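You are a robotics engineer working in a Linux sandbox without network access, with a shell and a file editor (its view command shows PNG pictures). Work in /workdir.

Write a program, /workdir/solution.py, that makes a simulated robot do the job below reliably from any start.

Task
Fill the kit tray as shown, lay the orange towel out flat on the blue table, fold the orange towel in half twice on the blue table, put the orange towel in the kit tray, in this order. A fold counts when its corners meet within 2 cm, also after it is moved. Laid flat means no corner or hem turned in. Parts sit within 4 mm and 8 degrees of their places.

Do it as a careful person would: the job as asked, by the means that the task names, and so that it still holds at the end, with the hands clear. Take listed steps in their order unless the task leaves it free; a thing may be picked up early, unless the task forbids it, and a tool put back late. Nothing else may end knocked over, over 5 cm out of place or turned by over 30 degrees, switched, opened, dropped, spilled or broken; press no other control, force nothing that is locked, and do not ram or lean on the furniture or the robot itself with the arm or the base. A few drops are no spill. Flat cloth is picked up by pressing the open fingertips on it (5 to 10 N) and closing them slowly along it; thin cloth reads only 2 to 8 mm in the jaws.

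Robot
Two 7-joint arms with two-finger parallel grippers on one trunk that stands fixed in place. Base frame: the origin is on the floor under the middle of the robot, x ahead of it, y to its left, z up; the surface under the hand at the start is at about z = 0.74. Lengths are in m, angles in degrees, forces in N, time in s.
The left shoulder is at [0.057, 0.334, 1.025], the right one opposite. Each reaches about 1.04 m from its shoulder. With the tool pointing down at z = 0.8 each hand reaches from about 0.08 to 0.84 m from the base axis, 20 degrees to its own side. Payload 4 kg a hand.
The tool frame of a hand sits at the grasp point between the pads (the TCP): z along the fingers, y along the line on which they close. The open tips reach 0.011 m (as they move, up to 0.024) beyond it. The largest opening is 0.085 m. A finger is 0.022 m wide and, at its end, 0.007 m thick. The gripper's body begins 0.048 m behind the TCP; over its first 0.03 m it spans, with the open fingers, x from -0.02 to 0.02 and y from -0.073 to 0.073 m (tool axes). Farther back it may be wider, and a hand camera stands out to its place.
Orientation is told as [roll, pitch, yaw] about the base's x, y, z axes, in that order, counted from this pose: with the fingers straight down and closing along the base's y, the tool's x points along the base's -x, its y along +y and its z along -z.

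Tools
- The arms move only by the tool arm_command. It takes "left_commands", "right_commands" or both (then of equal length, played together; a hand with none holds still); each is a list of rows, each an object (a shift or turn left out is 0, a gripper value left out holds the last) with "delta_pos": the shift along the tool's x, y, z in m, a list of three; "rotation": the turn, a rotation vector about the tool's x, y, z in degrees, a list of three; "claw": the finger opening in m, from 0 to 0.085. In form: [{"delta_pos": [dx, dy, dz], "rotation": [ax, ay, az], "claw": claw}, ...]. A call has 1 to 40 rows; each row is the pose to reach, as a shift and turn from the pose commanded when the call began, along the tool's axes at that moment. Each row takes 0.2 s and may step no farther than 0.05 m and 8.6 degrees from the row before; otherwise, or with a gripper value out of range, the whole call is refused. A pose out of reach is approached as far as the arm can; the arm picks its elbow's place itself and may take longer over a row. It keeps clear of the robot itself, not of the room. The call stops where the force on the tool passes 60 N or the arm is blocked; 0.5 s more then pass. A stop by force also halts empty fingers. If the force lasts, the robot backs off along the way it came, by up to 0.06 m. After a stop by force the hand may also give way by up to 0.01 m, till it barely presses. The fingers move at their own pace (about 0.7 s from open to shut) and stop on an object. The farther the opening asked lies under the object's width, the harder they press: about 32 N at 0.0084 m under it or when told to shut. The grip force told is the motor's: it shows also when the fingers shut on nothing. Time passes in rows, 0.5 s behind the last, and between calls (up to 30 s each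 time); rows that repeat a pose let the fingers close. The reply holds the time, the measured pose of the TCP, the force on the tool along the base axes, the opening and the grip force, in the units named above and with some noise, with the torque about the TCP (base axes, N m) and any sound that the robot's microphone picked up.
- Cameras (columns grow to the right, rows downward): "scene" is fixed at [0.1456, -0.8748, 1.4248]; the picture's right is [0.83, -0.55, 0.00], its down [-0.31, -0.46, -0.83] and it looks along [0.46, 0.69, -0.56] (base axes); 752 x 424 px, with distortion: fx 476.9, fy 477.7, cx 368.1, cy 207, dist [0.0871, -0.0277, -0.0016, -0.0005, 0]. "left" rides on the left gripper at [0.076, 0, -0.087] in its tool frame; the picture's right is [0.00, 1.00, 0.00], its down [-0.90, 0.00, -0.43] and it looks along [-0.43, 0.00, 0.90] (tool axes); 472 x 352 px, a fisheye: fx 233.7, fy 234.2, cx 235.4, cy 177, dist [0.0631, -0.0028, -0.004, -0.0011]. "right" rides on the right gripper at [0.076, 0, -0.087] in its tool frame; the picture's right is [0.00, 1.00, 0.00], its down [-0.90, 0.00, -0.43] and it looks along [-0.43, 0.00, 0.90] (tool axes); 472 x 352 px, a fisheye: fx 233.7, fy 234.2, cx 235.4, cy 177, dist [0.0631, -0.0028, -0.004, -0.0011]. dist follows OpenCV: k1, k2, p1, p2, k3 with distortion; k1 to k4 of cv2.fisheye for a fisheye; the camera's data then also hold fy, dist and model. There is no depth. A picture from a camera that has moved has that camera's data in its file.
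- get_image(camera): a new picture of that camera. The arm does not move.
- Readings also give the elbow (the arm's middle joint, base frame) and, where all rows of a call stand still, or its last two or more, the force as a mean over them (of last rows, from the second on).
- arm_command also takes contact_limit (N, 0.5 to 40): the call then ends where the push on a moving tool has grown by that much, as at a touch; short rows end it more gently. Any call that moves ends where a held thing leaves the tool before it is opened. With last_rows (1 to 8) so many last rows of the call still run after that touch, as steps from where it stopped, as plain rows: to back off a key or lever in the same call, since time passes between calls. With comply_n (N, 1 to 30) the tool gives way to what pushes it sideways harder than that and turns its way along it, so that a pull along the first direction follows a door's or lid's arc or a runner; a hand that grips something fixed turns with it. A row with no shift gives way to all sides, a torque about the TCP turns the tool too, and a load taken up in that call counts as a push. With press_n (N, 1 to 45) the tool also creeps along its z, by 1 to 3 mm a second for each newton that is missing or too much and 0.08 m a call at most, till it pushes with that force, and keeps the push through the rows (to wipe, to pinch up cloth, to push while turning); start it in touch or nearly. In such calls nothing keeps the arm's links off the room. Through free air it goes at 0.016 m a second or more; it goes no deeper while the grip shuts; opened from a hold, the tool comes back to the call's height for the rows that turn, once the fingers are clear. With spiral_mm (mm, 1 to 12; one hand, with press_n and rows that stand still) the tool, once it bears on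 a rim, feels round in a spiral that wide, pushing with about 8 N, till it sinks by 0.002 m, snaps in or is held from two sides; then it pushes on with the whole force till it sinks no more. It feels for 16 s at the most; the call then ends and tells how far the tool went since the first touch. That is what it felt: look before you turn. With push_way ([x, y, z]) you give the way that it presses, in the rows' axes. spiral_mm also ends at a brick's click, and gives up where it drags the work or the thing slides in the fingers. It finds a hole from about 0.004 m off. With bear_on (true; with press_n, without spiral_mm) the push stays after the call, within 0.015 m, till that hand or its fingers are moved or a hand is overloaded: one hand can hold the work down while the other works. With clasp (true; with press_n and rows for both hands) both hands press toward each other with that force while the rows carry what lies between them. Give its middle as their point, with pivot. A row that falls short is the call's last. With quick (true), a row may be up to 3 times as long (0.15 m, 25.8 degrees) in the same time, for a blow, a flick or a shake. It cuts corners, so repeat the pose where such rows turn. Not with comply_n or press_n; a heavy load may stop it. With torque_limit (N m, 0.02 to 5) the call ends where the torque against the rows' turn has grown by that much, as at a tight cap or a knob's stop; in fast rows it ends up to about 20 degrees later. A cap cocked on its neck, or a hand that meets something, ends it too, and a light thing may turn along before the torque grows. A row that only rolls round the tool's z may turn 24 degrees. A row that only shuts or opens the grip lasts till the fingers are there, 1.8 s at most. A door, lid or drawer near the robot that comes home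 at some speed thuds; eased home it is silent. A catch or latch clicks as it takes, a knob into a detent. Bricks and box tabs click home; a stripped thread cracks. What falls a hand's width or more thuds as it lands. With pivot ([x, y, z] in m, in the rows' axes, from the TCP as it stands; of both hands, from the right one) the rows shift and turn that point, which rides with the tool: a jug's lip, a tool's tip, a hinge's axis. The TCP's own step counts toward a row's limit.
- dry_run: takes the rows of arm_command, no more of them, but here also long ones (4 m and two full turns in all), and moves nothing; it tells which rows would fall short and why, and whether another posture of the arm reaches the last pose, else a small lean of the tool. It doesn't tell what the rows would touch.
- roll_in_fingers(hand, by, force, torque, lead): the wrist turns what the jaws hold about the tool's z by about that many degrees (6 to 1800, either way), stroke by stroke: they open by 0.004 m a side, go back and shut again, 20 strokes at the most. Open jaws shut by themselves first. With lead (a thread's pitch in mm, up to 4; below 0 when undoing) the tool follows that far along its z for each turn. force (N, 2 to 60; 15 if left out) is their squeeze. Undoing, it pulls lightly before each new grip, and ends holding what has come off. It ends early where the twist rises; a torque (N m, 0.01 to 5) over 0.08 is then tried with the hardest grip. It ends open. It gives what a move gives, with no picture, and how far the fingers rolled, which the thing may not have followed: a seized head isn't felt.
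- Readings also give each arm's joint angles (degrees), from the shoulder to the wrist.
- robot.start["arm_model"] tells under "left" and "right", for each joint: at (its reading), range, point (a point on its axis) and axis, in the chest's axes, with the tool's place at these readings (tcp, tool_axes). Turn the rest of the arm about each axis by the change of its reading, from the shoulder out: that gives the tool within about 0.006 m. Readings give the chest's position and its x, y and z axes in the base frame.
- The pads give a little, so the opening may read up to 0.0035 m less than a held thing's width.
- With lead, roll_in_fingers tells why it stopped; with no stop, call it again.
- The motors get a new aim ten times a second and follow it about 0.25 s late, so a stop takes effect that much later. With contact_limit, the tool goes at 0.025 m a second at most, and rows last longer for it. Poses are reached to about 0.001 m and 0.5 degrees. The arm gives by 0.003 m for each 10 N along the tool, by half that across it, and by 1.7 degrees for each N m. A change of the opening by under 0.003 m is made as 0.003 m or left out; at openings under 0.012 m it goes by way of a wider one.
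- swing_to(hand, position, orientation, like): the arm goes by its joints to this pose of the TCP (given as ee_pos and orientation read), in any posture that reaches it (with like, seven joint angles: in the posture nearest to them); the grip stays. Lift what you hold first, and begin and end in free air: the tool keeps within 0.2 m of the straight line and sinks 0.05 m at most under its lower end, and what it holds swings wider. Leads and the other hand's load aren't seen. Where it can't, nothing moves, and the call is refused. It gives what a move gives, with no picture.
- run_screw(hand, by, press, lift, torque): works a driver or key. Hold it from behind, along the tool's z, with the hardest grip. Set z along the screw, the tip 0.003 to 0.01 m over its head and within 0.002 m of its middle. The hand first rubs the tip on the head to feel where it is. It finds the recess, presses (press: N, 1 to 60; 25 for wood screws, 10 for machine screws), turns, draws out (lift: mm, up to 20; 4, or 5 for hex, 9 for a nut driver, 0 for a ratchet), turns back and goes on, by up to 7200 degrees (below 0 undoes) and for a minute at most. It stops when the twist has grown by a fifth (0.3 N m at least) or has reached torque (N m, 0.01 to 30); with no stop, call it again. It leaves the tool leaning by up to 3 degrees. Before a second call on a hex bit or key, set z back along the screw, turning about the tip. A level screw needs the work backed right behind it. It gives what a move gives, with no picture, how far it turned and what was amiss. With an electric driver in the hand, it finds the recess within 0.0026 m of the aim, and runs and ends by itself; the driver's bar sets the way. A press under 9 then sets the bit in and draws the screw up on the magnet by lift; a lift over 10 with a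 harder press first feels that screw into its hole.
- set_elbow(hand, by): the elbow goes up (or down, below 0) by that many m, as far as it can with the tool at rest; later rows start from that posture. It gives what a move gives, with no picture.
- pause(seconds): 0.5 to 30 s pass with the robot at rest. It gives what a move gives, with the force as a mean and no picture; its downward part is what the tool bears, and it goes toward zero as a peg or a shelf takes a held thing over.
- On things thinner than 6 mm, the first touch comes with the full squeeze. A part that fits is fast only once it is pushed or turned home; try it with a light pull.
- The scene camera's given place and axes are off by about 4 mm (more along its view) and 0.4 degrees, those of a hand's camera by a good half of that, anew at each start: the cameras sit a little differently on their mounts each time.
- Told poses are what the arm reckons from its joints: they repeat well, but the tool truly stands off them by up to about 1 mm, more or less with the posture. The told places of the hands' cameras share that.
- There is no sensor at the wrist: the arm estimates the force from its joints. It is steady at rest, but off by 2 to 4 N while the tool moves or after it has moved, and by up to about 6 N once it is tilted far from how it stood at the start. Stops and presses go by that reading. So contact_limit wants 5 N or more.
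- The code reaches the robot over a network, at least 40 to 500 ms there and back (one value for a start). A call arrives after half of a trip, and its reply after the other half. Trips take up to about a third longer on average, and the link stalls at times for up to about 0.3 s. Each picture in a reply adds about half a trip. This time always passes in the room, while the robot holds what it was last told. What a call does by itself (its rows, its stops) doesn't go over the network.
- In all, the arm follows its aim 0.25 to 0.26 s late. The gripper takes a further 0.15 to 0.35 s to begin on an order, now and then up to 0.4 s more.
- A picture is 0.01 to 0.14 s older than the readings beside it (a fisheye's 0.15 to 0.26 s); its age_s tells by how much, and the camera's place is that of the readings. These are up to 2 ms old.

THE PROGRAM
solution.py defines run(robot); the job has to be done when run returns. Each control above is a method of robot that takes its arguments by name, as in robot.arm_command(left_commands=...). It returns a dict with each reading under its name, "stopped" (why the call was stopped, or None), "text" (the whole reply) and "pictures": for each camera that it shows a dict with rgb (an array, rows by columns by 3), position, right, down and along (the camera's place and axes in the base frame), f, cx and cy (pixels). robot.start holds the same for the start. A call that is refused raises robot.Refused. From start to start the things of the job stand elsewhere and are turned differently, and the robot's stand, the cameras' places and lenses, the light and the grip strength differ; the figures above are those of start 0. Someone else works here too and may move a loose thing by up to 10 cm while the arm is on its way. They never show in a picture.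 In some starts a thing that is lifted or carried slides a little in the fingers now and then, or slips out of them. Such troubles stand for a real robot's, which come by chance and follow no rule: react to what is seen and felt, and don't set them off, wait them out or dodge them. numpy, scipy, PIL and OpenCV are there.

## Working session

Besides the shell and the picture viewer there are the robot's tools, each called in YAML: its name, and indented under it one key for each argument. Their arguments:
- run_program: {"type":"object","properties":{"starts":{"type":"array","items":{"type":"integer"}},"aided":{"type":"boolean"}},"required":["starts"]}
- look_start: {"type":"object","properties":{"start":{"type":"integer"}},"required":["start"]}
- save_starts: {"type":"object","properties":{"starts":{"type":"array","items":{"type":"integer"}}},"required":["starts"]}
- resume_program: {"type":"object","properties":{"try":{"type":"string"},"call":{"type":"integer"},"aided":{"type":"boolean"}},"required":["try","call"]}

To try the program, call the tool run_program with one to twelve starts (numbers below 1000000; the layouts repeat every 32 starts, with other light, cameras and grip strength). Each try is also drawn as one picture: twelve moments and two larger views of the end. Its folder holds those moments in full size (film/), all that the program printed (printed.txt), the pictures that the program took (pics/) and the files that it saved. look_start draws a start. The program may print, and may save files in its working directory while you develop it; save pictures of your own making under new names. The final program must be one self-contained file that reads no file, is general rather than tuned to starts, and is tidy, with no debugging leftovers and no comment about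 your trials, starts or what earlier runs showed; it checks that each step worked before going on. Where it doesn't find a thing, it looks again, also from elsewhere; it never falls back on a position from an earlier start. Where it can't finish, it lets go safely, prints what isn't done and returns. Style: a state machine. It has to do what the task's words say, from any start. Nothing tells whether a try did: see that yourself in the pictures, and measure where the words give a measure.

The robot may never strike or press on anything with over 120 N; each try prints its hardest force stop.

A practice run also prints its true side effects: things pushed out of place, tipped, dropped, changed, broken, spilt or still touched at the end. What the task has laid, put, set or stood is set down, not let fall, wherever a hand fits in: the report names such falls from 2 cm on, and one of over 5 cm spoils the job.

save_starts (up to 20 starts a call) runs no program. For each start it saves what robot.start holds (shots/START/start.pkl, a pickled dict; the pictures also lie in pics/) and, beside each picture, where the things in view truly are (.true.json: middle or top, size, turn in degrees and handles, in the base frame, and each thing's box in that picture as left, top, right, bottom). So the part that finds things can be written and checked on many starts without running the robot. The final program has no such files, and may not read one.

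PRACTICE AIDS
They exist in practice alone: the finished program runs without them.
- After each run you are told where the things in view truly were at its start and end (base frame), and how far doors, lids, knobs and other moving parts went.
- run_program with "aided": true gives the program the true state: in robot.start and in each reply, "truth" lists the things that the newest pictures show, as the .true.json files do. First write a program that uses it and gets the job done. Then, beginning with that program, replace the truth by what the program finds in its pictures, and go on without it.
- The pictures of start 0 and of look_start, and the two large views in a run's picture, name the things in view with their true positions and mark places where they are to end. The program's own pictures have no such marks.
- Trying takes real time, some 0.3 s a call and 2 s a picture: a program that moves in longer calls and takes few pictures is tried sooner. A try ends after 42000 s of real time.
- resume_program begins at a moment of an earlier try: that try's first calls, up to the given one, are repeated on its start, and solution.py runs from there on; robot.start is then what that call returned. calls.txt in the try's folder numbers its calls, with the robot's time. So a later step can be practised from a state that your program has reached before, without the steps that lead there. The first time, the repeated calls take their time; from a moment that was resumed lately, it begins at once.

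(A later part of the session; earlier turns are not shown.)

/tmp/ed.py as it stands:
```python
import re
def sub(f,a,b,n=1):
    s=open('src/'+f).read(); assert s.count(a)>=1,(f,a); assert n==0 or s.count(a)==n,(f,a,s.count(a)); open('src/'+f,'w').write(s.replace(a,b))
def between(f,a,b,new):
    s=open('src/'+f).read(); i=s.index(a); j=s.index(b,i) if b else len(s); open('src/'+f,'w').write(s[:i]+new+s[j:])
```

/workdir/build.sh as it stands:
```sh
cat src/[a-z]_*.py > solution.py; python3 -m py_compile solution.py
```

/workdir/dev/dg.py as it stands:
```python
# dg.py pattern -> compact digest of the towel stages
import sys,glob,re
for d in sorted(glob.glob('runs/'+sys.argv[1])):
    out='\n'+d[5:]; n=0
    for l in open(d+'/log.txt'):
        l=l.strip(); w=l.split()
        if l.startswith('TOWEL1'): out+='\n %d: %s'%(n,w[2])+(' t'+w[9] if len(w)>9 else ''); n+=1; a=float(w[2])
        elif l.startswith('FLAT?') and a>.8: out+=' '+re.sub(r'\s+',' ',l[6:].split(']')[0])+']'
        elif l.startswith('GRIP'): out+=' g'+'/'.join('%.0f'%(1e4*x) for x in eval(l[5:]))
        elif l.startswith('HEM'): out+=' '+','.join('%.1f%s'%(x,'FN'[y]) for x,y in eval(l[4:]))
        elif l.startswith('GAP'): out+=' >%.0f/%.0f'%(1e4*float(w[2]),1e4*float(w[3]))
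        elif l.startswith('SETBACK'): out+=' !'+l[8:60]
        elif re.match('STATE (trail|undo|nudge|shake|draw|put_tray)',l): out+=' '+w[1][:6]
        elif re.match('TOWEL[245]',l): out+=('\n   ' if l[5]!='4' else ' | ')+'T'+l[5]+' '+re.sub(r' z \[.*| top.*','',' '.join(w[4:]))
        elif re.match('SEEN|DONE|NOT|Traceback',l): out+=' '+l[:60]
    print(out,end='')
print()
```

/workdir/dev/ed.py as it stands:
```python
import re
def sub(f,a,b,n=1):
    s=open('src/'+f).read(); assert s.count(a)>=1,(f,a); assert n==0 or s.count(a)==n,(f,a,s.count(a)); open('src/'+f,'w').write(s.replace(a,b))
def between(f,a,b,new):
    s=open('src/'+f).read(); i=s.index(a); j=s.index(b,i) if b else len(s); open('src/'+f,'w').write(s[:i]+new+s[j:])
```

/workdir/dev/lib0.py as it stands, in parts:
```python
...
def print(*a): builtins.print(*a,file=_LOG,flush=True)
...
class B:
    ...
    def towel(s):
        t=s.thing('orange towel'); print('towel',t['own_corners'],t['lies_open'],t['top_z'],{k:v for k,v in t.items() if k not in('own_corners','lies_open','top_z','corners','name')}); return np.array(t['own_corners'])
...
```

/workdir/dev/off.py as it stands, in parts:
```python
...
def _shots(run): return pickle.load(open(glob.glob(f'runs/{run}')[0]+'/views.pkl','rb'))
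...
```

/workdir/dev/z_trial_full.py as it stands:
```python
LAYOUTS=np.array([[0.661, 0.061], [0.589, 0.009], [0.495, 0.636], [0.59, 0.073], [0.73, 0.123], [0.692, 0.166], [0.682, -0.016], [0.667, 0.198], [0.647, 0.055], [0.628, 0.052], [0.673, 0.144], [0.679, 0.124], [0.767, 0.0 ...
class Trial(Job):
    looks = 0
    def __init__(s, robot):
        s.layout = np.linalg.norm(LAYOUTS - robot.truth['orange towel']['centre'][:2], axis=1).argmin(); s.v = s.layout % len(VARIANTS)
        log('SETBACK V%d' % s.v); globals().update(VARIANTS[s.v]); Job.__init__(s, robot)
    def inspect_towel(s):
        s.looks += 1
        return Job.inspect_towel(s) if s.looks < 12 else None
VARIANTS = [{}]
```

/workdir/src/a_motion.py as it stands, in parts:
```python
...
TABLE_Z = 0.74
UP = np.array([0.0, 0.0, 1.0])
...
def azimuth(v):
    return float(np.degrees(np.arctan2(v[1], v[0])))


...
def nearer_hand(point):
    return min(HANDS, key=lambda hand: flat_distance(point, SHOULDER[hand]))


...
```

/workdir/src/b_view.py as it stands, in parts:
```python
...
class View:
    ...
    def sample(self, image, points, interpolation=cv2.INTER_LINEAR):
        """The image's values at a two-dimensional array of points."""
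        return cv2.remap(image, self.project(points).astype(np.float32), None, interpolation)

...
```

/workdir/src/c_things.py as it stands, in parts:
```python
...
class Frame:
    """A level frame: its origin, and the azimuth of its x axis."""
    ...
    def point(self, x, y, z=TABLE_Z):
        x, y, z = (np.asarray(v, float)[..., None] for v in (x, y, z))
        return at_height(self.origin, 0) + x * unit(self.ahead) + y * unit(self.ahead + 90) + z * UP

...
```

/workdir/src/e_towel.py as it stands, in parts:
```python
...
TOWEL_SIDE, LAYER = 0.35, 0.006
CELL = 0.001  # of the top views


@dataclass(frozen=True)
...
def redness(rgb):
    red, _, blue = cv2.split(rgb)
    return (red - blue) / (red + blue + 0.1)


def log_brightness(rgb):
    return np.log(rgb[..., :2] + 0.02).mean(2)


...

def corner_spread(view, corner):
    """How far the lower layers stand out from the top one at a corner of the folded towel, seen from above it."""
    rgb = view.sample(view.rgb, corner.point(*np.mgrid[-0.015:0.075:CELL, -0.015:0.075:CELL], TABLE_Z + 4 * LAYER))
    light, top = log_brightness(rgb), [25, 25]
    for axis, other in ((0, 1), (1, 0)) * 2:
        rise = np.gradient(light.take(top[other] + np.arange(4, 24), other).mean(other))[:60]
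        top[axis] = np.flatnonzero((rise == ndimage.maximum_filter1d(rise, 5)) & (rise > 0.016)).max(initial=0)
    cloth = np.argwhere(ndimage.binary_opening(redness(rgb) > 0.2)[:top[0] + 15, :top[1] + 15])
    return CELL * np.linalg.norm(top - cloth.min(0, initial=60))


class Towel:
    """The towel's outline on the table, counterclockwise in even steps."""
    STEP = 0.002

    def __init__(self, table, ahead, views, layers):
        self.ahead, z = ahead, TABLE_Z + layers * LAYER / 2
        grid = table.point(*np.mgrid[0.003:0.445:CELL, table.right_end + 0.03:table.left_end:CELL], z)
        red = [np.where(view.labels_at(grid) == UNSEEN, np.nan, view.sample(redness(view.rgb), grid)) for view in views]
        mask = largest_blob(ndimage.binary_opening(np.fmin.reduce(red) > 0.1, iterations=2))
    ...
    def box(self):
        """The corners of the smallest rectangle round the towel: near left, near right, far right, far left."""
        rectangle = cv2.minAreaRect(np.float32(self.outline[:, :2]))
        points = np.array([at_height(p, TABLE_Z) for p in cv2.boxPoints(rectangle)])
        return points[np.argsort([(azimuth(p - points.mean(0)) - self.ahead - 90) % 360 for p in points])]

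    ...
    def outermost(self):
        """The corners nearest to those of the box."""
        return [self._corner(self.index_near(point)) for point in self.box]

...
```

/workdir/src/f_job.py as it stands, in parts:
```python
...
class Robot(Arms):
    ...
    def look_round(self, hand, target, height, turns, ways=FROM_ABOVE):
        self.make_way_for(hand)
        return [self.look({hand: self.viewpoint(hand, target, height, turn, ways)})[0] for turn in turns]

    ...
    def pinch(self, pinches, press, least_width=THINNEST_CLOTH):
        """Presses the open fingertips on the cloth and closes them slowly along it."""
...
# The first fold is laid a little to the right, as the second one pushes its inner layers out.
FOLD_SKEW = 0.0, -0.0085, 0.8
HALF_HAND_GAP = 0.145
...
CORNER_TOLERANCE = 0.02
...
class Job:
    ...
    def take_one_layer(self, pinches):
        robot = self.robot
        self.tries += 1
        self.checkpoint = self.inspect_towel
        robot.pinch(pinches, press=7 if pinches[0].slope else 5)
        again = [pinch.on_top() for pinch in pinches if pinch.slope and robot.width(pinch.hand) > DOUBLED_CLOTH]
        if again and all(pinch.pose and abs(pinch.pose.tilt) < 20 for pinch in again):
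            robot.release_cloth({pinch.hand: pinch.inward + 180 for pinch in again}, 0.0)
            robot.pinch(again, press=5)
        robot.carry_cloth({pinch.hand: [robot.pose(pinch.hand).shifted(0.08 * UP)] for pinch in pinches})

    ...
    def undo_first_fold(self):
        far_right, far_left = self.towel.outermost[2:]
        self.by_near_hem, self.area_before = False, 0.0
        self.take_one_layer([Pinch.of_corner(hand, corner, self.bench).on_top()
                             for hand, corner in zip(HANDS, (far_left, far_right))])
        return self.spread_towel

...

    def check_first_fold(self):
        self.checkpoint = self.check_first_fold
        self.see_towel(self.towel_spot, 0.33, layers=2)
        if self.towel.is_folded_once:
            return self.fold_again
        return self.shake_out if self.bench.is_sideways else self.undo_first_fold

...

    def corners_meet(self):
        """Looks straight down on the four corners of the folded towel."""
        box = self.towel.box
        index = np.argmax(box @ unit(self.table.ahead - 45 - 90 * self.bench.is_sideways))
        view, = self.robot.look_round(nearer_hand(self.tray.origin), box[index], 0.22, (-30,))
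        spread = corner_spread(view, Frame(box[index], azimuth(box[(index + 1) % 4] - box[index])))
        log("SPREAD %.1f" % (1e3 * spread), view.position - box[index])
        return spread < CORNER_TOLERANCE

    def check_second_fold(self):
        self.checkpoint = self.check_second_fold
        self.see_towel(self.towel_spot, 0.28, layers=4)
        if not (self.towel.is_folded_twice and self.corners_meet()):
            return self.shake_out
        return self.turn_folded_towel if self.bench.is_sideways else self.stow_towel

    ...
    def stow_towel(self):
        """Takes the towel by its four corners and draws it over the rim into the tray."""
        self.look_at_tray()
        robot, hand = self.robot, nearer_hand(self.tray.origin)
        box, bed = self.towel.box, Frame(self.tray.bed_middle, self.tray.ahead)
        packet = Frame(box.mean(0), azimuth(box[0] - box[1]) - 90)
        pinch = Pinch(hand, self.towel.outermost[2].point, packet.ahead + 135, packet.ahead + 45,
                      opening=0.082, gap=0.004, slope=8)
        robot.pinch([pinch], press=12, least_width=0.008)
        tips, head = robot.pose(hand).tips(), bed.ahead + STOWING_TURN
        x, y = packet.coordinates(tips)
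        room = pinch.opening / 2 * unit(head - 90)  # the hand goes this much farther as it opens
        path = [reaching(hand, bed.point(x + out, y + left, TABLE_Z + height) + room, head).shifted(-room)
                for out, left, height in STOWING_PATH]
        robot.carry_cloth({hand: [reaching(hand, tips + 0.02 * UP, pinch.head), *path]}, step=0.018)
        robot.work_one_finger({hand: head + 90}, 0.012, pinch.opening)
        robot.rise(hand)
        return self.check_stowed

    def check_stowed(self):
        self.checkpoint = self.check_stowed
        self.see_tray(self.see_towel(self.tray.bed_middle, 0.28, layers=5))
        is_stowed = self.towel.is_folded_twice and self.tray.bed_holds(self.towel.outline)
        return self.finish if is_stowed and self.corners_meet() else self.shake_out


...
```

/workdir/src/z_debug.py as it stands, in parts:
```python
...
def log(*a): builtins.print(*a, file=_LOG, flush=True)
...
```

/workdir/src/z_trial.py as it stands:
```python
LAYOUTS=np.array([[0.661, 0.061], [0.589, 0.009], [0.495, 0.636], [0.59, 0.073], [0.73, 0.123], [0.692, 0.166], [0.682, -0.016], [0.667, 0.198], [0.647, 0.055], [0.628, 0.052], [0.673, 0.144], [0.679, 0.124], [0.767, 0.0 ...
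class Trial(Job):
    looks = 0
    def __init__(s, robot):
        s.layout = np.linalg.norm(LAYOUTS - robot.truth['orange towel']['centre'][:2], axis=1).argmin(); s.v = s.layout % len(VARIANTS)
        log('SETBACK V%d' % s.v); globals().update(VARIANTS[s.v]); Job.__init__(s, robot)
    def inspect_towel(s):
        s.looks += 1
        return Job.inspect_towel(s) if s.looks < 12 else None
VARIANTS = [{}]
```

```bash
cd /workdir && cat dev/f1.py; cat > /tmp/g.py <<'E'
import glob,re,numpy as np
R=[]
for d in sorted(g for a in ('055_*','062_*','072_*') for g in glob.glob('runs/'+a)):
    if int(d.split('start')[1])%32==2: continue
    g=[];k=0
    for l in open(d+'/log.txt'):
        if l.startswith('GLANCE') and 'true' in l: g.append([float(x) for x in re.findall(r'-?\d+',l)])
        elif l.startswith('TOWEL1'): sides=[int(x) for x in re.findall(r'\d+',l.split('sides')[1])]
        elif l.startswith('TOWEL2') and g:
            v=[float(x) for x in re.findall(r'-?\d+',l.split(' L ')[1])]
            print(d[5:],k,'true-seen l',g[0][2:],'r',g[1][2:],'seen-exp',g[0][:2],g[1][:2],'| L',v[:2],'R',v[2:4],'shift %.1f short %.0f'%((v[1]+v[3])/2,v[3]-v[1]))
            R.append([k,*g[0][2:],*g[1][2:],*g[0][:2],*g[1][:2],*v[:4]]); g=[];k+=1
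R=np.array(R); np.set_printoptions(precision=2,suppress=True,linewidth=200)
for S in (R,R[R[:,0]==0]):
    print(len(S),S.mean(0),'\n',S.std(0))
    sh=(S[:,10]+S[:,12])/2; print('shift sd',sh.std(),'corr',[round(np.corrcoef(sh,S[:,i])[0,1],2) for i in range(1,9)],'resid',(sh+(S[:,2]+S[:,4])/2).std())
    print('Lx',np.corrcoef(S[:,9],S[:,1])[0,1],(S[:,9]+S[:,1]).std(),'Rx',np.corrcoef(S[:,11],S[:,3])[0,1],(S[:,11]+S[:,3]).std())
E
python3 /tmp/g.py | sed 's/\.0//g; s/_start/_/'
```

```text
# f1.py patterns -> fold-1 errors against the towel's pose
exec(open('dev/off.py').read())
rows=[]
for d in sorted(g for a in sys.argv[1:] for g in glob.glob('runs/'+a)):
    run=d[5:]; S=_shots(run); cyc=-1; gl=[]
    for l in open(d+'/log.txt'):
        if (m:=re.match(r'\s+#(\d+) pic [lr]',l)): n=int(m[1])
        elif l.startswith('SETBACK V'): cyc+=1; v=int(l[9])
        elif l.startswith('TABLE'): tb=[float(x) for x in l.split()[1:]]
        elif l.startswith('FLAT?'): doubt=[float(x) for x in l.split('[')[-1].strip(']\n ').split()]
        elif l.startswith('STATE fold_once'):
            c=np.array(S[n]['truth']['orange towel']['own_corners']); c=c[np.argsort([(azimuth(p-c.mean(0))-90)%360 for p in c])]; gl=[]
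        elif l.startswith('GRIP'): g=eval(l[5:])
        elif l.startswith('GLANCE'): gl.append([[int(float(x)) for x in p.split()] for p in re.findall(r'\((.*?)\)',l)])
        elif l.startswith('TOWEL2') and len(gl)==2 and abs(tb[2])<20:
            e=[[int(float(x)) for x in p.split()] for p in re.findall(r'\((.*?)\)',l)]
            rows.append(dict(n='%s.%d V%d'%(run[9:],cyc,v),cyc=cyc,v=v,turn=azimuth(c[3]-c[2])-90,d=c[:2,0].mean()-tb[0],y=c[:,1].mean()-tb[3],z=c[:2,2]-.743,g=g,gl=gl,e=e,edge=tb[0],doubt=doubt)); gl=[]
if __name__=='__main__':
  for r in sorted(rows,key=lambda r:r['turn']):
    print(r['n'],'t%.0f d%.0f y%.0f'%(r['turn'],1e3*r['d'],1e3*r['y']),'g%.0f/%.0f'%tuple(1e4*np.array(r['g'])),'sh',*r['gl'][0][0],*r['gl'][1][0],'tr',*r['gl'][0][1],*r['gl'][1][1],'E',*r['e'][0],*r['e'][1])
055_117 0 true-seen l [1, -2] r [1, 2] seen-exp [10, -2] [19, -4] | L [-3, -16] R [-2, -1] shift -8.5 short 15
055_118 0 true-seen l [-1, -1] r [-0, 2] seen-exp [12, -6] [14, -6] | L [2, -13] R [-1, 0] shift -6.5 short 13
055_119 0 true-seen l [1, -2] r [-1, 2] seen-exp [11, -6] [19, -4] | L [-1, -14] R [-2, 0] shift -7 short 14
055_120 0 true-seen l [-2, 1] r [0, 1] seen-exp [1, -4] [13, -1] | L [4, -14] R [-0, -3] shift -8.5 short 11
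055_121 0 true-seen l [-2, -3] r [-1, 1] seen-exp [14, 0] [21, -3] | L [-2, -14] R [-2, 2] shift -6 short 16
055_122 0 true-seen l [3, 2] r [0, 1] seen-exp [3, -6] [9, -0] | L [4, -15] R [-4, -3] shift -9 short 12
055_123 0 true-seen l [-0, -6] r [-2, 6] seen-exp [8, -2] [12, -2] | L [-0, -9] R [-0, -5] shift -7 short 4
055_124 0 true-seen l [1, 1] r [-0, 3] seen-exp [3, -2] [13, 1] | L [5, -16] R [-1, -2] shift -9 short 14
055_125 0 true-seen l [-0, 1] r [1, 2] seen-exp [8, -7] [16, -5] | L [4, -13] R [-1, -4] shift -8.5 short 9
055_126 0 true-seen l [1, -1] r [-0, 2] seen-exp [7, -11] [15, -8] | L [7, -13] R [-1, -5] shift -9 short 8
055_127 0 true-seen l [2, 2] r [-0, 1] seen-exp [8, -0] [21, -0] | L [-2, -18] R [-3, -3] shift -10.5 short 15
055_128 0 true-seen l [-3, -4] r [-2, 2] seen-exp [6, -2] [17, -1] | L [4, -16] R [0, 0] shift -8 short 16
062_141 0 true-seen l [-0, -3] r [-2, 2] seen-exp [13, -5] [19, -4] | L [-1, -17] R [-0, -3] shift -10 short 14
062_142 0 true-seen l [0, -0] r [-1, 1] seen-exp [8, -3] [17, -2] | L [2, -13] R [-1, -4] shift -8.5 short 9
062_143 0 true-seen l [1, -0] r [-2, 2] seen-exp [7, -7] [19, -5] | L [1, -20] R [-2, -2] shift -11 short 18
062_144 0 true-seen l [-2, -1] r [-0, 2] seen-exp [9, -5] [12, -3] | L [3, -17] R [-2, -3] shift -10 short 14
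062_145 0 true-seen l [-3, -2] r [-3, 1] seen-exp [9, -1] [13, 2] | L [6, -14] R [-0, -1] shift -7.5 short 13
062_146 0 true-seen l [3, 0] r [-0, 1] seen-exp [0, -5] [18, -1] | L [3, -17] R [-2, -3] shift -10 short 14
062_147 0 true-seen l [-2, -1] r [-1, 1] seen-exp [14, -8] [21, -6] | L [6, -16] R [-3, -2] shift -9 short 14
062_148 0 true-seen l [-1, -2] r [-0, 1] seen-exp [13, -4] [17, -5] | L [-1, -15] R [-2, -2] shift -8.5 short 13
072_149 0 true-seen l [-3, -4] r [-1, 2] seen-exp [15, -1] [18, -4] | L [-0, -16] R [0, 0] shift -8 short 16
072_149 1 true-seen l [-6, -7] r [-2, 4] seen-exp [34, -19] [29, -26] | L [5, -16] R [-1, -0] shift -8 short 16
072_149 2 true-seen l [-3, -6] r [-4, 7] seen-exp [15, -4] [18, -11] | L [3, -9] R [-1, -4] shift -6.5 short 5
072_150 0 true-seen l [-0, 2] r [-1, 2] seen-exp [3, 1] [23, 5] | L [3, -22] R [-2, 1] shift -10.5 short 23
072_150 1 true-seen l [-3, -2] r [-2, 4] seen-exp [29, -30] [29, -27] | L [2, -15] R [-5, -7] shift -11 short 8
072_150 2 true-seen l [-1, -0] r [-2, 4] seen-exp [23, -28] [31, -24] | L [3, -18] R [-10, -6] shift -12 short 12
072_150 3 true-seen l [-0, 3] r [-2, 0] seen-exp [3, -9] [17, -4] | L [5, -17] R [-3, -4] shift -10.5 short 13
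072_151 0 true-seen l [-2, 3] r [-0, 2] seen-exp [4, -9] [14, -3] | L [9, -21] R [-2, -9] shift -15 short 12
072_151 1 true-seen l [-4, 2] r [1, 5] seen-exp [24, -32] [25, -30] | L [7, -18] R [-6, -4] shift -11 short 14
072_151 2 true-seen l [-1, 3] r [-2, 2] seen-exp [-1, -6] [15, 2] | L [16, -18] R [-2, -8] shift -13 short 10
072_151 3 true-seen l [-2, -1] r [-3, 2] seen-exp [14, -9] [22, -13] | L [0, -15] R [-4, -0] shift -7.5 short 15
072_152 0 true-seen l [-0, -2] r [-2, 2] seen-exp [6, -1] [18, -3] | L [3, -17] R [-2, -3] shift -10 short 14
072_152 1 true-seen l [1, 1] r [-1, 3] seen-exp [11, -19] [14, -18] | L [-1, -20] R [-9, -4] shift -12 short 16
072_152 2 true-seen l [-1, -2] r [-1, 1] seen-exp [25, -27] [32, -26] | L [3, -25] R [-8, 2] shift -11.5 short 27
072_152 3 true-seen l [-4, -3] r [-3, 4] seen-exp [29, -32] [24, -36] | L [-4, -19] R [-6, -4] shift -11.5 short 15
072_153 0 true-seen l [-1, -3] r [-0, 1] seen-exp [4, -1] [12, 1] | L [1, -14] R [-2, -1] shift -7.5 short 13
072_153 1 true-seen l [-5, -5] r [1, 0] seen-exp [7, -11] [19, -10] | L [5, -12] R [0, 2] shift -5 short 14
072_153 2 true-seen l [-5, -5] r [-3, 2] seen-exp [31, -26] [26, -27] | L [6, -17] R [-5, -1] shift -9 short 16
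072_153 3 true-seen l [-0, -5] r [-2, 3] seen-exp [21, 8] [36, 6] | L [-1, -8] R [0, 2] shift -3 short 10
072_154 0 true-seen l [-1, -5] r [-4, 6] seen-exp [13, -7] [18, -7] | L [-0, -9] R [-5, -3] shift -6 short 6
072_154 1 true-seen l [-3, -6] r [-4, 6] seen-exp [36, -31] [27, -30] | L [-9, -17] R [-8, 3] shift -7 short 20
072_154 2 true-seen l [-3, -5] r [-2, 2] seen-exp [16, -7] [26, -5] | L [0, -10] R [-2, 2] shift -4 short 12
072_154 3 true-seen l [-3, -4] r [-0, 1] seen-exp [7, -9] [12, -7] | L [2, -11] R [-2, 0] shift -5.5 short 11
072_155 0 true-seen l [-0, -5] r [-1, 2] seen-exp [14, -1] [24, -1] | L [-4, -13] R [-3, 0] shift -6.5 short 13
072_155 1 true-seen l [-3, -9] r [-2, 5] seen-exp [7, -3] [14, -10] | L [2, -16] R [-4, -8] shift -12 short 8
072_155 2 true-seen l [-3, -6] r [-0, 3] seen-exp [19, -47] [-3, -46] | L [3, -10] R [-4, 6] shift -2 short 16
072_156 0 true-seen l [-1, -2] r [-1, 1] seen-exp [4, -2] [14, -2] | L [2, -14] R [-1, -3] shift -8.5 short 11
072_156 1 true-seen l [0, -3] r [-3, 6] seen-exp [-5, 8] [11, 7] | L [12, -7] R [8, -2] shift -4.5 short 5
072_156 2 true-seen l [-0, -3] r [-1, 1] seen-exp [17, -7] [20, -9] | L [1, -12] R [0, 7] shift -2.5 short 19
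072_156 3 true-seen l [-1, -7] r [-2, 5] seen-exp [9, 1] [15, -11] | L [-0, -7] R [-4, -4] shift -5.5 short 3
072_157 0 true-seen l [-0, -1] r [-3, 2] seen-exp [7, -6] [21, -4] | L [2, -14] R [-2, -3] shift -8.5 short 11
072_157 1 true-seen l [-1, 2] r [-5, 8] seen-exp [21, -11] [25, -9] | L [-4, -22] R [4, 3] shift -9.5 short 25
072_157 2 true-seen l [-4, 2] r [-5, 6] seen-exp [13, -11] [15, -9] | L [5, -12] R [-4, -4] shift -8 short 8
072_157 3 true-seen l [-2, -1] r [-4, 5] seen-exp [18, -11] [21, -11] | L [3, -14] R [-4, -6] shift -10 short 8
072_158 0 true-seen l [-1, -5] r [1, 1] seen-exp [11, -8] [16, -8] | L [1, -17] R [-1, 1] shift -8 short 18
072_158 1 true-seen l [-1, -3] r [-2, 1] seen-exp [4, -13] [14, -13] | L [3, -14] R [-1, -4] shift -9 short 10
072_158 2 true-seen l [-0, -5] r [-2, 7] seen-exp [10, -9] [17, -12] | L [2, -10] R [-7, -7] shift -8.5 short 3
072_158 3 true-seen l [-3, -6] r [-2, 3] seen-exp [8, -8] [15, -10] | L [5, -8] R [-1, -5] shift -6.5 short 3
58 [  0.93  -1.26  -2.14  -1.45   2.71  11.9   -92  18.43  -8.66   2.28 -14.72  -2.38  -25] 
 [ 1.11  1.9   2.93  1.5   1.94  8.71 10.51  6.35 10.69  3.89  3.83  2.86  3.24]
shift sd 2.544505750137959 corr [np.float64(-0.13), np.float64(-0.55), np.float64(-03), np.float64(03), np.float64(06), np.float64(0.17), np.float64(-0.14), np.float64(05)] resid 2.2123451059936987
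Lx -0.1210616092812002 4.116792270312948 Rx 032682930635674574 3.275499072447259
30 [  0.    -0.4   -1.43  -0.83   1.9    8.17  -43  16.77  -2.77   1.93 -15.23  -1.63  -2.13] 
 [0.   1.58 2.32 1.21 1.22 4.16 33 3.59 2.93 3.   2.84 1.2  2.17]
shift sd 1.7629678260125896 corr [np.float64(-0.17), np.float64(-0.67), np.float64(-0.22), np.float64(0.22), np.float64(0.46), np.float64(0.24), np.float64(04), np.float64(-0.14)] resid 1.4103781998693352
Lx -0.18110738642458152 3.1276544281973067 Rx 07269243344071091 1.7650936393164969
```

```bash
cd /workdir && grep -n "def calibrate" -A32 src/c_things.py; cat > /tmp/g2.py <<'E'
exec(open('dev/off.py').read())
log=lambda *a:None
R=[]
for d in sorted(g for a in ('055_*','062_*','072_*') for g in glob.glob('runs/'+a)):
    if int(d.split('start')[1])%32==2: continue
    g=[];k=0;sh=0;run=d[5:]
    for l in open(d+'/log.txt'):
        if (m:=re.match(r'\s+#(\d+) pic [lr]',l)): n=int(m[1])
        elif l.startswith('SETBACK V') and '072' in d: sh=[0,4,2,2][int(l[9])]
        elif l.startswith('GLANCE') and 'true' in l: g.append([float(x) for x in re.findall(r'-?\d+',l)])
        elif l.startswith('GLANCE'): g2=[float(x) for x in re.findall(r'-?\d+',l)]; c2=np.array(_shots(run)[n]['truth']['orange towel']['own_corners'])
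        elif l.startswith('TOWEL2'): v=[float(x) for x in re.findall(r'-?\d+',l.split(' L ')[1])]; c1=np.array(_shots(run)[n]['truth']['orange towel']['own_corners'])
        elif l.startswith('TOWEL4'): w=[float(x) for x in re.findall(r'-?\d+',l[l.index('('):])]
        elif l.startswith('TOWEL5'):
            u=[float(x) for x in re.findall(r'-?\d+',l[l.index('('):])]; i=c1[:,1].argmin()
            R.append([k,g[0][2],g[0][3],g2[1],1e3*(c2-c1)[i,1],v[1],v[3],w[1],w[3]+sh,w[5]+sh,u[1],u[5]+sh]); g=[];k+=1
R=np.array(R); np.set_printoptions(precision=2,suppress=True,linewidth=200)
S=R[R[:,0]==0][:,1:]; print('glx gly g2y trueshift Ly Ry T4:2nd 3rd bot T5:2nd bot'); print(S.mean(0),S.std(0),np.corrcoef(S.T),sep='\n')
E
python3 /tmp/g2.py
```

```text
125:def calibrate(tray, views):
126-    """How the camera sits off on its mount (a shift and a turn, in tool axes), from
127-    pictures of the insert taken with the hand turned different ways."""
128-    x, y, toward_x, toward_y = insert_edges()
129-    offsets = np.linspace(-0.003, 0.003, 13)[:, None]
130-    sightings = []
131-    for view in views:
132-        seen, _ = fit_tray(tray, view)
133-        points = seen.point(x + offsets * toward_x, y + offsets * toward_y, Tray.INSERT_Z)
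134-        rise = np.diff(view.sample(np.ascontiguousarray(view.rgb[..., 0]), points), axis=0)
135-        weight = np.maximum(rise, 0) ** 2 + 1e-9
136-        edge = (weight * (offsets[1:] + offsets[:-1]) / 2).sum(0) / weight.sum(0)
137-        clear = (rise.sum(0) > 0.12) & (view.labels_at(points) != UNSEEN).all(0)
138-        if clear.mean() < 0.5:
139-            raise Setback("the tray's pockets do not show clearly")
140-        pixels = view.project(seen.point(x + edge * toward_x, y + edge * toward_y, Tray.INSERT_Z))
141-        sightings.append((view, pixels, clear))
142-
143-    scale = np.array([0.002] * 3 + [0.2] * 3 + [0.02, 0.02, 5])
144-
145-    def misfit(unknowns):
146-        mount_error, nudge = np.split(unknowns * scale, [6])
147-        misses = [3 * unknowns]
148-        for view, pixels, clear in sightings:
149-            a, b = tray.nudged(*nudge).coordinates(view.remounted(mount_error).on_plane(pixels, Tray.INSERT_Z))
150-            misses.append(1000 * ((a - x) * toward_x + (b - y) * toward_y)[clear])
151-        return np.concatenate(misses)
152-
153-    fit = least_squares(misfit, np.zeros(9))
154-    if fit.fun.std() > 0.9 or abs(fit.x[:6]).max() > 4:
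155-        raise Setback("the pictures of the tray do not agree")
156-    return (fit.x * scale)[:6]
157-
glx gly g2y trueshift Ly Ry T4:2nd 3rd bot T5:2nd bot
[ -0.4   -1.43   7.23   3.57 -15.23  -2.13 -11.07 -11.67  -9.5   -9.13   2.43]
[1.58 2.32 2.43 1.38 2.84 2.17 4.09 3.07 3.96 4.92 6.43]
[[ 1.    0.35 -0.19  0.12 -0.07 -0.18  0.03 -0.03  0.02  0.17  0.13]
 [ 0.35  1.   -0.08  0.07 -0.54 -0.39  0.45  0.23  0.36  0.45  0.39]
 [-0.19 -0.08  1.    0.26  0.06  0.1  -0.16 -0.17 -0.19 -0.3  -0.4 ]
 [ 0.12  0.07  0.26  1.   -0.09 -0.04 -0.24  0.11  0.07 -0.37 -0.21]
 [-0.07 -0.54  0.06 -0.09  1.   -0.03 -0.63 -0.61 -0.45 -0.54 -0.31]
 [-0.18 -0.39  0.1  -0.04 -0.03  1.    0.13 -0.14 -0.62 -0.04 -0.42]
 [ 0.03  0.45 -0.16 -0.24 -0.63  0.13  1.    0.21  0.08  0.77  0.25]
 [-0.03  0.23 -0.17  0.11 -0.61 -0.14  0.21  1.    0.85  0.19  0.46]
 [ 0.02  0.36 -0.19  0.07 -0.45 -0.62  0.08  0.85  1.    0.17  0.6 ]
 [ 0.17  0.45 -0.3  -0.37 -0.54 -0.04  0.77  0.19  0.17  1.    0.68]
 [ 0.13  0.39 -0.4  -0.21 -0.31 -0.42  0.25  0.46  0.6   0.68  1.  ]]
```

```bash
cd /workdir; python3 dev/f1.py '072_*'
```

```text
155.2 V1 t-6 d12 y-18 g29/43 sh 19 -47 -3 -46 tr -3 -6 0 3 E 3 -10 -4 6
151.1 V0 t-3 d26 y5 g36/28 sh 24 -32 25 -30 tr -4 2 1 5 E 7 -18 -6 -4
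151.3 V2 t-2 d32 y11 g28/41 sh 14 -9 22 -13 tr -2 -1 -3 2 E 0 -15 -4 0
153.3 V0 t-1 d28 y6 g41/33 sh 21 8 36 6 tr 0 -5 -2 3 E -1 -8 0 2
157.3 V0 t-1 d35 y0 g48/32 sh 18 -11 21 -11 tr -2 -1 -4 5 E 3 -14 -4 -6
152.3 V3 t-1 d37 y2 g33/39 sh 29 -32 24 -36 tr -4 -3 -3 4 E -4 -19 -6 -4
157.2 V3 t-1 d30 y6 g32/32 sh 13 -11 15 -9 tr -4 2 -5 6 E 5 -12 -4 -4
155.0 V3 t-0 d28 y6 g41/36 sh 14 -1 24 -1 tr 0 -5 -1 2 E -4 -13 -3 0
150.1 V3 t-0 d34 y2 g35/48 sh 29 -30 29 -27 tr -3 -2 -2 4 E 2 -15 -5 -7
149.0 V1 t0 d29 y1 g39/27 sh 15 -1 18 -4 tr -3 -4 -1 2 E 0 -16 0 0
154.1 V3 t0 d39 y-2 g28/59 sh 36 -31 27 -30 tr -3 -6 -4 6 E -9 -17 -8 3
155.1 V0 t0 d33 y-1 g29/43 sh 7 -3 14 -10 tr -3 -9 -2 5 E 2 -16 -4 -8
149.1 V2 t0 d33 y-4 g27/36 sh 34 -19 29 -26 tr -6 -7 -2 4 E 5 -16 -1 0
153.2 V3 t0 d37 y1 g33/44 sh 31 -26 26 -27 tr -5 -5 -3 2 E 6 -17 -5 -1
149.2 V3 t0 d37 y-1 g45/27 sh 15 -4 18 -11 tr -3 -6 -4 7 E 3 -9 -1 -4
156.2 V2 t0 d26 y9 g32/44 sh 17 -7 20 -9 tr 0 -3 -1 1 E 1 -12 0 7
150.3 V1 t1 d27 y-1 g48/33 sh 3 -9 17 -4 tr 0 3 -2 0 E 5 -17 -3 -4
154.3 V1 t1 d27 y1 g39/28 sh 7 -9 12 -7 tr -3 -4 0 1 E 2 -11 -2 0
150.2 V0 t1 d35 y-5 g33/48 sh 23 -28 31 -24 tr -1 0 -2 4 E 3 -18 -10 -6
158.3 V1 t1 d34 y0 g29/43 sh 8 -8 15 -10 tr -3 -6 -2 3 E 5 -8 -1 -5
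156.3 V3 t1 d27 y5 g36/32 sh 9 1 15 -11 tr -1 -7 -2 5 E 0 -7 -4 -4
158.1 V3 t1 d28 y0 g29/43 sh 4 -13 14 -13 tr -1 -3 -2 1 E 3 -14 -1 -4
158.2 V0 t1 d36 y0 g32/29 sh 10 -9 17 -12 tr 0 -5 -2 7 E 2 -10 -7 -7
152.2 V2 t1 d26 y22 g36/45 sh 25 -27 32 -26 tr -1 -2 -1 1 E 3 -25 -8 2
157.1 V2 t1 d20 y20 g41/32 sh 21 -11 25 -9 tr -1 2 -5 8 E -4 -22 4 3
153.1 V2 t1 d26 y-1 g33/48 sh 7 -11 19 -10 tr -5 -5 1 0 E 5 -12 0 2
154.0 V2 t1 d44 y-13 g39/28 sh 13 -7 18 -7 tr -1 -5 -4 6 E 0 -9 -5 -3
150.0 V2 t1 d34 y14 g48/33 sh 3 1 23 5 tr 0 2 -1 2 E 3 -22 -2 1
151.0 V3 t2 d33 y8 g41/32 sh 4 -9 14 -3 tr -2 3 0 2 E 9 -21 -2 -9
152.0 V0 t2 d31 y11 g39/33 sh 6 -1 18 -3 tr 0 -2 -2 2 E 3 -17 -2 -3
158.0 V2 t2 d35 y11 g40/29 sh 11 -8 16 -8 tr -1 -5 1 1 E 1 -17 -1 1
156.0 V0 t2 d35 y19 g44/32 sh 4 -2 14 -2 tr -1 -2 -1 1 E 2 -14 -1 -3
153.0 V1 t2 d32 y13 g44/33 sh 4 -1 12 1 tr -1 -3 0 1 E 1 -14 -2 -1
151.2 V1 t2 d32 y7 g41/28 sh -1 -6 15 2 tr -1 3 -2 2 E 16 -18 -2 -8
156.1 V1 t2 d23 y13 g53/32 sh -5 8 11 7 tr 0 -3 -3 6 E 12 -7 8 -2
154.2 V0 t3 d56 y-10 g28/28 sh 16 -7 26 -5 tr -3 -5 -2 2 E 0 -10 -2 2
152.1 V1 t4 d35 y18 g33/27 sh 11 -19 14 -18 tr 1 1 -1 3 E -1 -20 -9 -4
157.0 V1 t4 d21 y31 g41/28 sh 7 -6 21 -4 tr 0 -1 -3 2 E 2 -14 -2 -3
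```

```bash
cd /workdir && cat > /tmp/e.py <<'E'
exec(open('dev/ed.py').read())
s=open('src/e_towel.py').read()
a=s.index('def corner_spread'); b=s.index('class Towel:')
s=s[:a]+'''def corner_spread(view, corner, layers):
    """How far lower layers stand out from the top one at a corner of the folded towel, given as a frame."""
    patch = corner.point(*np.mgrid[-0.015:0.075:CELL, -0.015:0.075:CELL], TABLE_Z + layers * LAYER)
    light, top = log_brightness(view.sample(view.rgb, patch)), [25, 25]
    for axis, other in ((0, 1), (1, 0)) * 2:
        rise = np.gradient(light.take(top[other] + np.arange(4, 24), other).mean(other))[:60]
        top[axis] = np.flatnonzero((rise == ndimage.maximum_filter1d(rise, 5)) & (rise > 0.016)).max(initial=0)
    cloth = ndimage.binary_opening(view.sample(redness(view.rgb), patch - 1.5 * LAYER * UP) > 0.2, iterations=2)
    return CELL * np.linalg.norm(top - np.argwhere(cloth[:top[0] + 15, :top[1] + 15]).min(0, initial=60))


'''+s[b:]
open('src/e_towel.py','w').write(s)
s=open('src/f_job.py').read()
a=s.index('    def corners_meet'); b=s.index('    def check_second_fold')
s=s[:a]+s[b:]
open('src/f_job.py','w').write(s)
sub('f_job.py','''    def check_first_fold(self):''','''    def corners_meet(self, index, layers):
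        """Looks straight down on the corners that lie at this corner of the towel's box."""
        spot, onward = np.roll(self.towel.box, -index, axis=0)[:2]
        view, = self.robot.look_round(nearer_hand(spot), spot, 0.22, (0,))
        spread = corner_spread(view, Frame(spot, azimuth(onward - spot)), layers)
        log("SPREAD %.1f" % (1e3 * spread), layers, index, *spot[:2], azimuth(onward - spot), view.position - spot)
        return spread < CORNER_TOLERANCE

    def check_first_fold(self):''',1)
sub('f_job.py','if self.towel.is_folded_once:','if self.towel.is_folded_once and self.corners_meet(FAR_RIGHT, 2) and self.corners_meet(FAR_LEFT, 2):',1)
sub('f_job.py','twice and self.corners_meet())','twice and self.corners_meet(FAR_RIGHT, 4))',1)
sub('f_job.py','self.corners_meet() else','self.corners_meet(FAR_RIGHT, 5) else',1)
sub('f_job.py','self.towel.outermost[2].point','self.towel.outermost[FAR_RIGHT].point',1)
sub('e_towel.py','CELL = 0.001  # of the top views\n','CELL = 0.001  # of the top views\nFAR_RIGHT, FAR_LEFT = 2, 3  # among the corners of the towel\'s box\n',1)
sub('f_job.py','FOLD_SKEW = 0.0, -0.0085, 0.8','FOLD_SKEW = 0.0, -0.0075, 0.8',1)
sub('f_job.py','''        self.checkpoint = self.inspect_towel
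        robot.pinch(pinches, press=7 if pinches[0].slope else 5)
''','''        robot.pinch(pinches, press=7 if pinches[0].slope else 5)
        self.checkpoint = self.inspect_towel
''',1)
E
python3 /tmp/e.py; (cat dev/z_trial_full.py; echo "CORNER_TOLERANCE=.1") > src/z_trial.py; sh build.sh; sed -i "s/        elif re.match('SEEN/        elif l.startswith('SPREAD'): out+=' s'+w[1]\n&/" dev/dg.py; cat src/a_motion.py
```

```text
import copy
import itertools
from dataclasses import dataclass, replace
from functools import cached_property, lru_cache

import cv2
import numpy as np
from scipy import ndimage
from scipy.optimize import least_squares
from scipy.sparse import csr_matrix
from scipy.sparse.csgraph import dijkstra
from scipy.spatial import cKDTree
from scipy.spatial.transform import Rotation

# ---------------------------------------------------------------- geometry

HANDS = ("left", "right")
SIDE = {"left": 1.0, "right": -1.0}
SHOULDER = {hand: np.array([0.057, 0.334 * SIDE[hand], 1.025]) for hand in HANDS}
UPPER_ARM, FOREARM, WRIST_BEHIND_TCP = 0.42, 0.314, 0.31
WRIST_REACH = 0.718
OPEN = 0.085
TABLE_Z = 0.74
UP = np.array([0.0, 0.0, 1.0])


class Setback(Exception):
    """A step did not work out; the state machine looks again and retries."""


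def unit(angle):
    """The level unit vector with this azimuth (degrees)."""
    return np.array([np.cos(np.radians(angle)), np.sin(np.radians(angle)), 0.0])


def azimuth(v):
    return float(np.degrees(np.arctan2(v[1], v[0])))


def wrap(angle, period=360.0):
    return (angle + period / 2) % period - period / 2


def at_height(p, z):
    return np.array([p[0], p[1], z])


def flat_distance(a, b):
    return float(np.hypot(a[0] - b[0], a[1] - b[1]))


def nearer_hand(point):
    return min(HANDS, key=lambda hand: flat_distance(point, SHOULDER[hand]))


def tip_length(width):
    """How far the fingertips stand beyond the TCP at this opening."""
    return np.sqrt(0.0575 ** 2 - (width / 2 - 0.0055) ** 2) - 0.033


def box_points(x, y, z, spacing=0.008):
    """Points that fill a box, given by its ranges."""
    ticks = [np.linspace(a, b, int(abs(b - a) / spacing) + 2) for a, b in (x, y, z)]
    return np.stack(np.meshgrid(*ticks), -1).reshape(-1, 3)


def finger_boxes(width):
    """The pads and links of both fingers in the tool frame."""
    tip, half = tip_length(width), width / 2
    pieces = [(0.011, half, half + 0.007, tip - 0.040, tip),
              (0.008, half, half + 0.012, tip - 0.040, tip - 0.007),
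              (0.014, half, half + 0.016, tip - 0.046, tip - 0.038),
              (0.017, half, half + 0.034, tip - 0.070, tip - 0.046)]
    return [box_points((-x, x), (side * inner, side * outer), (back, front), 0.01)
            for x, inner, outer, back, front in pieces for side in (1, -1)]


@lru_cache
def hand_points(width):
    """The whole hand with its camera and wrist, in the tool frame."""
    return np.vstack(finger_boxes(width) + [
        box_points((-0.020, 0.020), (-0.073, 0.073), (-0.078, -0.048), 0.016),
        box_points((-0.040, 0.040), (-0.045, 0.045), (-0.140, -0.078), 0.02),
        box_points((-0.062, 0.100), (-0.030, 0.030), (-0.140, -0.078), 0.02),
        box_points((-0.045, 0.045), (-0.045, 0.045), (-0.350, -0.140), 0.05)])


@dataclass(frozen=True)
class Pose:
    """A TCP pose. head: azimuth of the camera's side of the hand; tilt: how far the
    fingers point that way; roll: a turn about that level direction."""
    p: np.ndarray
    head: float
    tilt: float = 0.0
    roll: float = 0.0

    @cached_property
    def axes(self):
        turn = Rotation.from_euler("ZXY", [self.head + 180, -self.roll, self.tilt], degrees=True)
        return turn.as_matrix() * [-1, 1, -1]

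    @classmethod
    def of_tips(cls, point, head, tilt=0.0, roll=0.0, width=0.0):
        """The pose that has the middle of the fingertips at the point."""
        pose = cls(np.asarray(point, float), head, tilt, roll)
        return pose.shifted(-pose.axes[:, 2] * tip_length(width))

    @classmethod
    def of_camera(cls, point, head, tilt):
        """The pose that has the hand camera at the point; tilt 25 looks straight down."""
        pose = cls(np.asarray(point, float), head, tilt)
        return pose.shifted(-pose.axes @ [0.076, 0.0, -0.087])

    @classmethod
    def of_turn(cls, point, turn):
        """From the rotation that the robot's orientation readings describe."""
        yaw, roll, tilt = turn.as_euler("ZXY", degrees=True)
        return cls(np.asarray(point, float), wrap(yaw - 180), tilt, -roll)

    def leaning(self, toward, angle):
        """Swung about the shut fingertips, so that they point that much more toward an azimuth."""
        swing = Rotation.from_rotvec(angle * unit(toward - 90), degrees=True)
        return Pose.of_turn(self.tips() + swing.apply(self.p - self.tips()),
                            swing * Rotation.from_matrix(self.axes * [-1, 1, -1]))

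    def tips(self, width=0.0):
        return self.p + self.axes[:, 2] * tip_length(width)

    def shifted(self, by):
        return replace(self, p=self.p + by)

    def raised_to(self, z):
        return replace(self, p=at_height(self.p, max(z, self.p[2])))


def wrist_turn(hand, pose):
    """How far the hand is turned from the middle of its last joint's range."""
    return wrap(pose.head - azimuth(pose.p - SHOULDER[hand]))


def in_reach(hand, pose):
    """Whether the arm gets there with its elbow up and ahead of the shoulder, and its wrist within range."""
    wrist = pose.p - WRIST_BEHIND_TCP * pose.axes[:, 2] - SHOULDER[hand]
    span = np.linalg.norm(wrist)
    if not 0.28 < span < WRIST_REACH or np.linalg.norm(wrist - UP * UPPER_ARM) < FOREARM + 0.03:
        return False
    rise = np.arcsin(wrist[2] / span) - np.arccos((span ** 2 + FOREARM ** 2 - UPPER_ARM ** 2) / (2 * span * FOREARM))
    forearm = np.cos(rise) * unit(azimuth(wrist)) + np.sin(rise) * UP
    return abs(wrist_turn(hand, pose)) < 140 and forearm @ pose.axes[:, 2] > np.cos(np.radians(114))


def within_reach(hand, pose):
    """The pose, leaning about the fingertips no more than the arm's reach asks.
    A plain tilt is preferred, as it keeps both fingertips level."""
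    away = azimuth(pose.p - SHOULDER[hand])
    choices = (pose.leaning(*swing) for lean in sorted(range(-60, 104, 4), key=abs)
               for swing in ((pose.head, np.clip(lean, -32, 32)), (away, lean / 1.5)))
    return next((choice for choice in choices if in_reach(hand, choice)), pose)


def reaching(hand, tips, head):
    """The most upright pose that has the shut fingertips at a point."""
    return within_reach(hand, Pose.of_tips(tips, wrap(head)))


# ---------------------------------------------------------------- arms

class Arms:
    """Moves both arms through poses given in the base frame."""

    def __init__(self, robot):
        self.robot = robot
        self.reading = robot.pause(seconds=0.5)

    def pose(self, hand):
        turn = Rotation.from_euler("xyz", self.reading[hand + "_orientation"], degrees=True)
        return Pose.of_turn(self.reading[hand + "_ee_pos"], turn)

    def width(self, hand):
        return self.reading[hand + "_width"]

    def follow(self, paths, step=0.045, claw=None, **options):
        """Takes each hand through its list of poses, in step with the other hand.
        Returns why the move was stopped, or None."""
        rows = self._interpolate(paths, step)
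        count = len(next(iter(rows.values())))
        for first in range(0, count, 40):
            commands = {hand + "_commands": self._relative(hand, poses[first:first + 40], claw)
                        for hand, poses in rows.items()}
            self.reading = self.robot.arm_command(**commands, **options)
            if self.reading["stopped"]:
                return self.reading["stopped"]
            if any(np.linalg.norm(self.pose(hand).p - poses[:first + 40][-1].p) > 0.02
                   for hand, poses in rows.items()):
                return "out of reach"
        return None

    def move(self, paths, **options):
        """As follow, for moves that have to arrive."""
        stopped = self.follow(paths, **options)
        if stopped:
            raise Setback(f"a move ended early ({stopped})")

    def stay(self, hands, claws, **options):
        """Rows without a shift, one for each finger opening (None keeps it)."""
        rows = [{} if claw is None else {"claw": float(claw)} for claw in claws]
        rows = [dict(row, delta_pos=[0.0, 0.0, 0.0]) for row in rows]
        self.reading = self.robot.arm_command(**{hand + "_commands": rows for hand in hands}, **options)

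    def work_one_finger(self, still, start, end, **options):
        """Changes the opening slowly, and shifts each hand so that the finger toward its azimuth stays put."""
        def shift(hand, wider):
            axes = self.pose(hand).axes
            return (max(wider, 0) * abs(axes[2, 1]) * UP - wider * unit(still[hand])) / 2 @ axes

        claws = np.linspace(start, end, int(abs(end - start) / 0.004) + 1)
        orders = [float(claw) if claw > 0.006 else 0.0 for claw in [*claws[1:], end, end]]
        commands = {hand + "_commands": [{"claw": order, "delta_pos": shift(hand, before - start).tolist()}
                                         for before, order in zip([*claws, end], orders)]
                    for hand in still}
        self.reading = self.robot.arm_command(**commands, **options)

    def is_bent_back(self, hand):
        return self.reading[hand + "_joint angles"][1] < -10

    def is_twisted(self, hand):
        joints = self.reading[hand + "_joint angles"]
        return self.is_bent_back(hand) or abs(joints[2]) > 40 or joints[3] < 0 or abs(joints[4]) > 100

    def unwind(self, hand, pose):
        """Goes to the pose by the joints, into the plain elbow-up posture."""
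        like = [-SIDE[hand] * azimuth(pose.p - SHOULDER[hand]), 15, 0, 95, 0, 50, 0]
        self.reading = self.robot.swing_to(hand=hand, position=pose.p.tolist(), like=like,
                                           orientation=[0.0, pose.tilt, wrap(pose.head + 180)])

    def _interpolate(self, paths, step):
        def numbers(hand, pose):
            head = azimuth(pose.p - SHOULDER[hand]) + wrist_turn(hand, pose)
            return [*pose.p, head, pose.tilt, pose.roll]

        knots = np.array([[numbers(hand, pose) for pose in [self.pose(hand), *path]]
                          for hand, path in paths.items()])
        rows = []
        for a, b in zip(knots.swapaxes(0, 1), knots.swapaxes(0, 1)[1:]):
            shift = np.linalg.norm((b - a)[:, :3], axis=1).max()
            turn = np.linalg.norm((b - a)[:, 3:], axis=1).max()
            n = int(max(shift / step, turn / 7.0)) + 1
            rows += [a + (b - a) * (i + 1) / n for i in range(n)]
        return {hand: [Pose(row[k, :3], *row[k, 3:]) for row in rows] for k, hand in enumerate(paths)}

    def _relative(self, hand, poses, claw):
        start = self.pose(hand)
        back = start.axes.T
        grip = {} if claw is None else {"claw": float(claw)}
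        return [{"delta_pos": (back @ (pose.p - start.p)).tolist(),
                 "rotation": Rotation.from_matrix(back @ pose.axes).as_rotvec(degrees=True).tolist(),
                 **grip} for pose in poses]
```

```bash
cd /workdir && cat > /tmp/e.py <<'E'
exec(open('dev/ed.py').read())
sub('f_job.py','''        self.by_near_hem, self.area_before = False, 0.0
''','''        self.checkpoint, self.by_near_hem, self.area_before = self.inspect_towel, False, 0.0
''',1)
E
python3 /tmp/e.py; sh build.sh; grep -B7 -A6 "out of reach)" runs/072_start770/log.txt | cut -c1-420
```

```text
STATE recover
STATE trail_towel
   #342 835.8 r [0.5622, 0.2968, 1.1718] [25.9, 34.8, -88.3] F [-1.5, -1.9, -1.2] w 0.0028 30.4 q [48, 44, -12, 34, 11, 61, 29]  
   #343 840.1 l [0.3661, 0.776, 1.041] [-0.2, 14.9, -125.1] F [0.0, -1.0, -2.2] w 0.0853 0.1 q [-45, 22, 16, 82, -8, 62, 7]  
   #344 848.6 r [0.2694, 0.6246, 0.7755] [-45.5, 48.9, -156.0] F [-0.6, -5.0, 6.6] w 0.0028 31.1 q [78, 86, 0, 30, 2, 2, -34]  
   #345 853.4 r [0.2532, 0.6394, 0.7795] [-44.6, 48.5, -155.4] F [-3.1, -5.6, 3.7] w 0.0512 0.0 q [80, 89, 4, 21, 1, 8, -37]  
   #346 855.0 r [0.2507, 0.6421, 0.7803] [-38.1, 46.3, -148.4] F [-2.5, -2.0, 1.2] w 0.0508 0.0 q [79, 94, -1, 4, 1, 25, -30]  ['right hand out of reach, approached as far as the arm can: row 2 (row 2: joint 4 at its end (1 is at the shoulder); short by 0.008 m and 7.0 degrees)']
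SETBACK a move ended early (out of reach)
STATE recover
   #347 856.0 l [0.3668, 0.7766, 1.0409] [-0.3, 14.9, -125.2] F [0.8, -0.1, -1.5] w 0.0853 0.1 q [-45, 22, 16, 82, -8, 62, 7]  
   #348 858.3 r [0.2503, 0.64, 0.9011] [-44.3, 52.4, -153.1] F [-2.4, -2.8, -3.0] w 0.0505 0.1 q [80, 76, 2, 30, 2, 9, -32]  
   #349 866.9 r [0.3692, -0.7766, 1.0379] [-0.1, 15.0, 125.0] F [0.5, -2.0, 0.7] w 0.0853 0.1 q [-68, 24, -19, 82, 9, 61, -7]  
STATE inspect_towel
   #350 869.6 l [0.5023, 0.5089, 1.0903] [0.2, 12.1, -147.3] F [1.4, -0.6, 0.0] w 0.0853 0.1 q [-17, 14, 5, 84, 1, 71, -11]  
```

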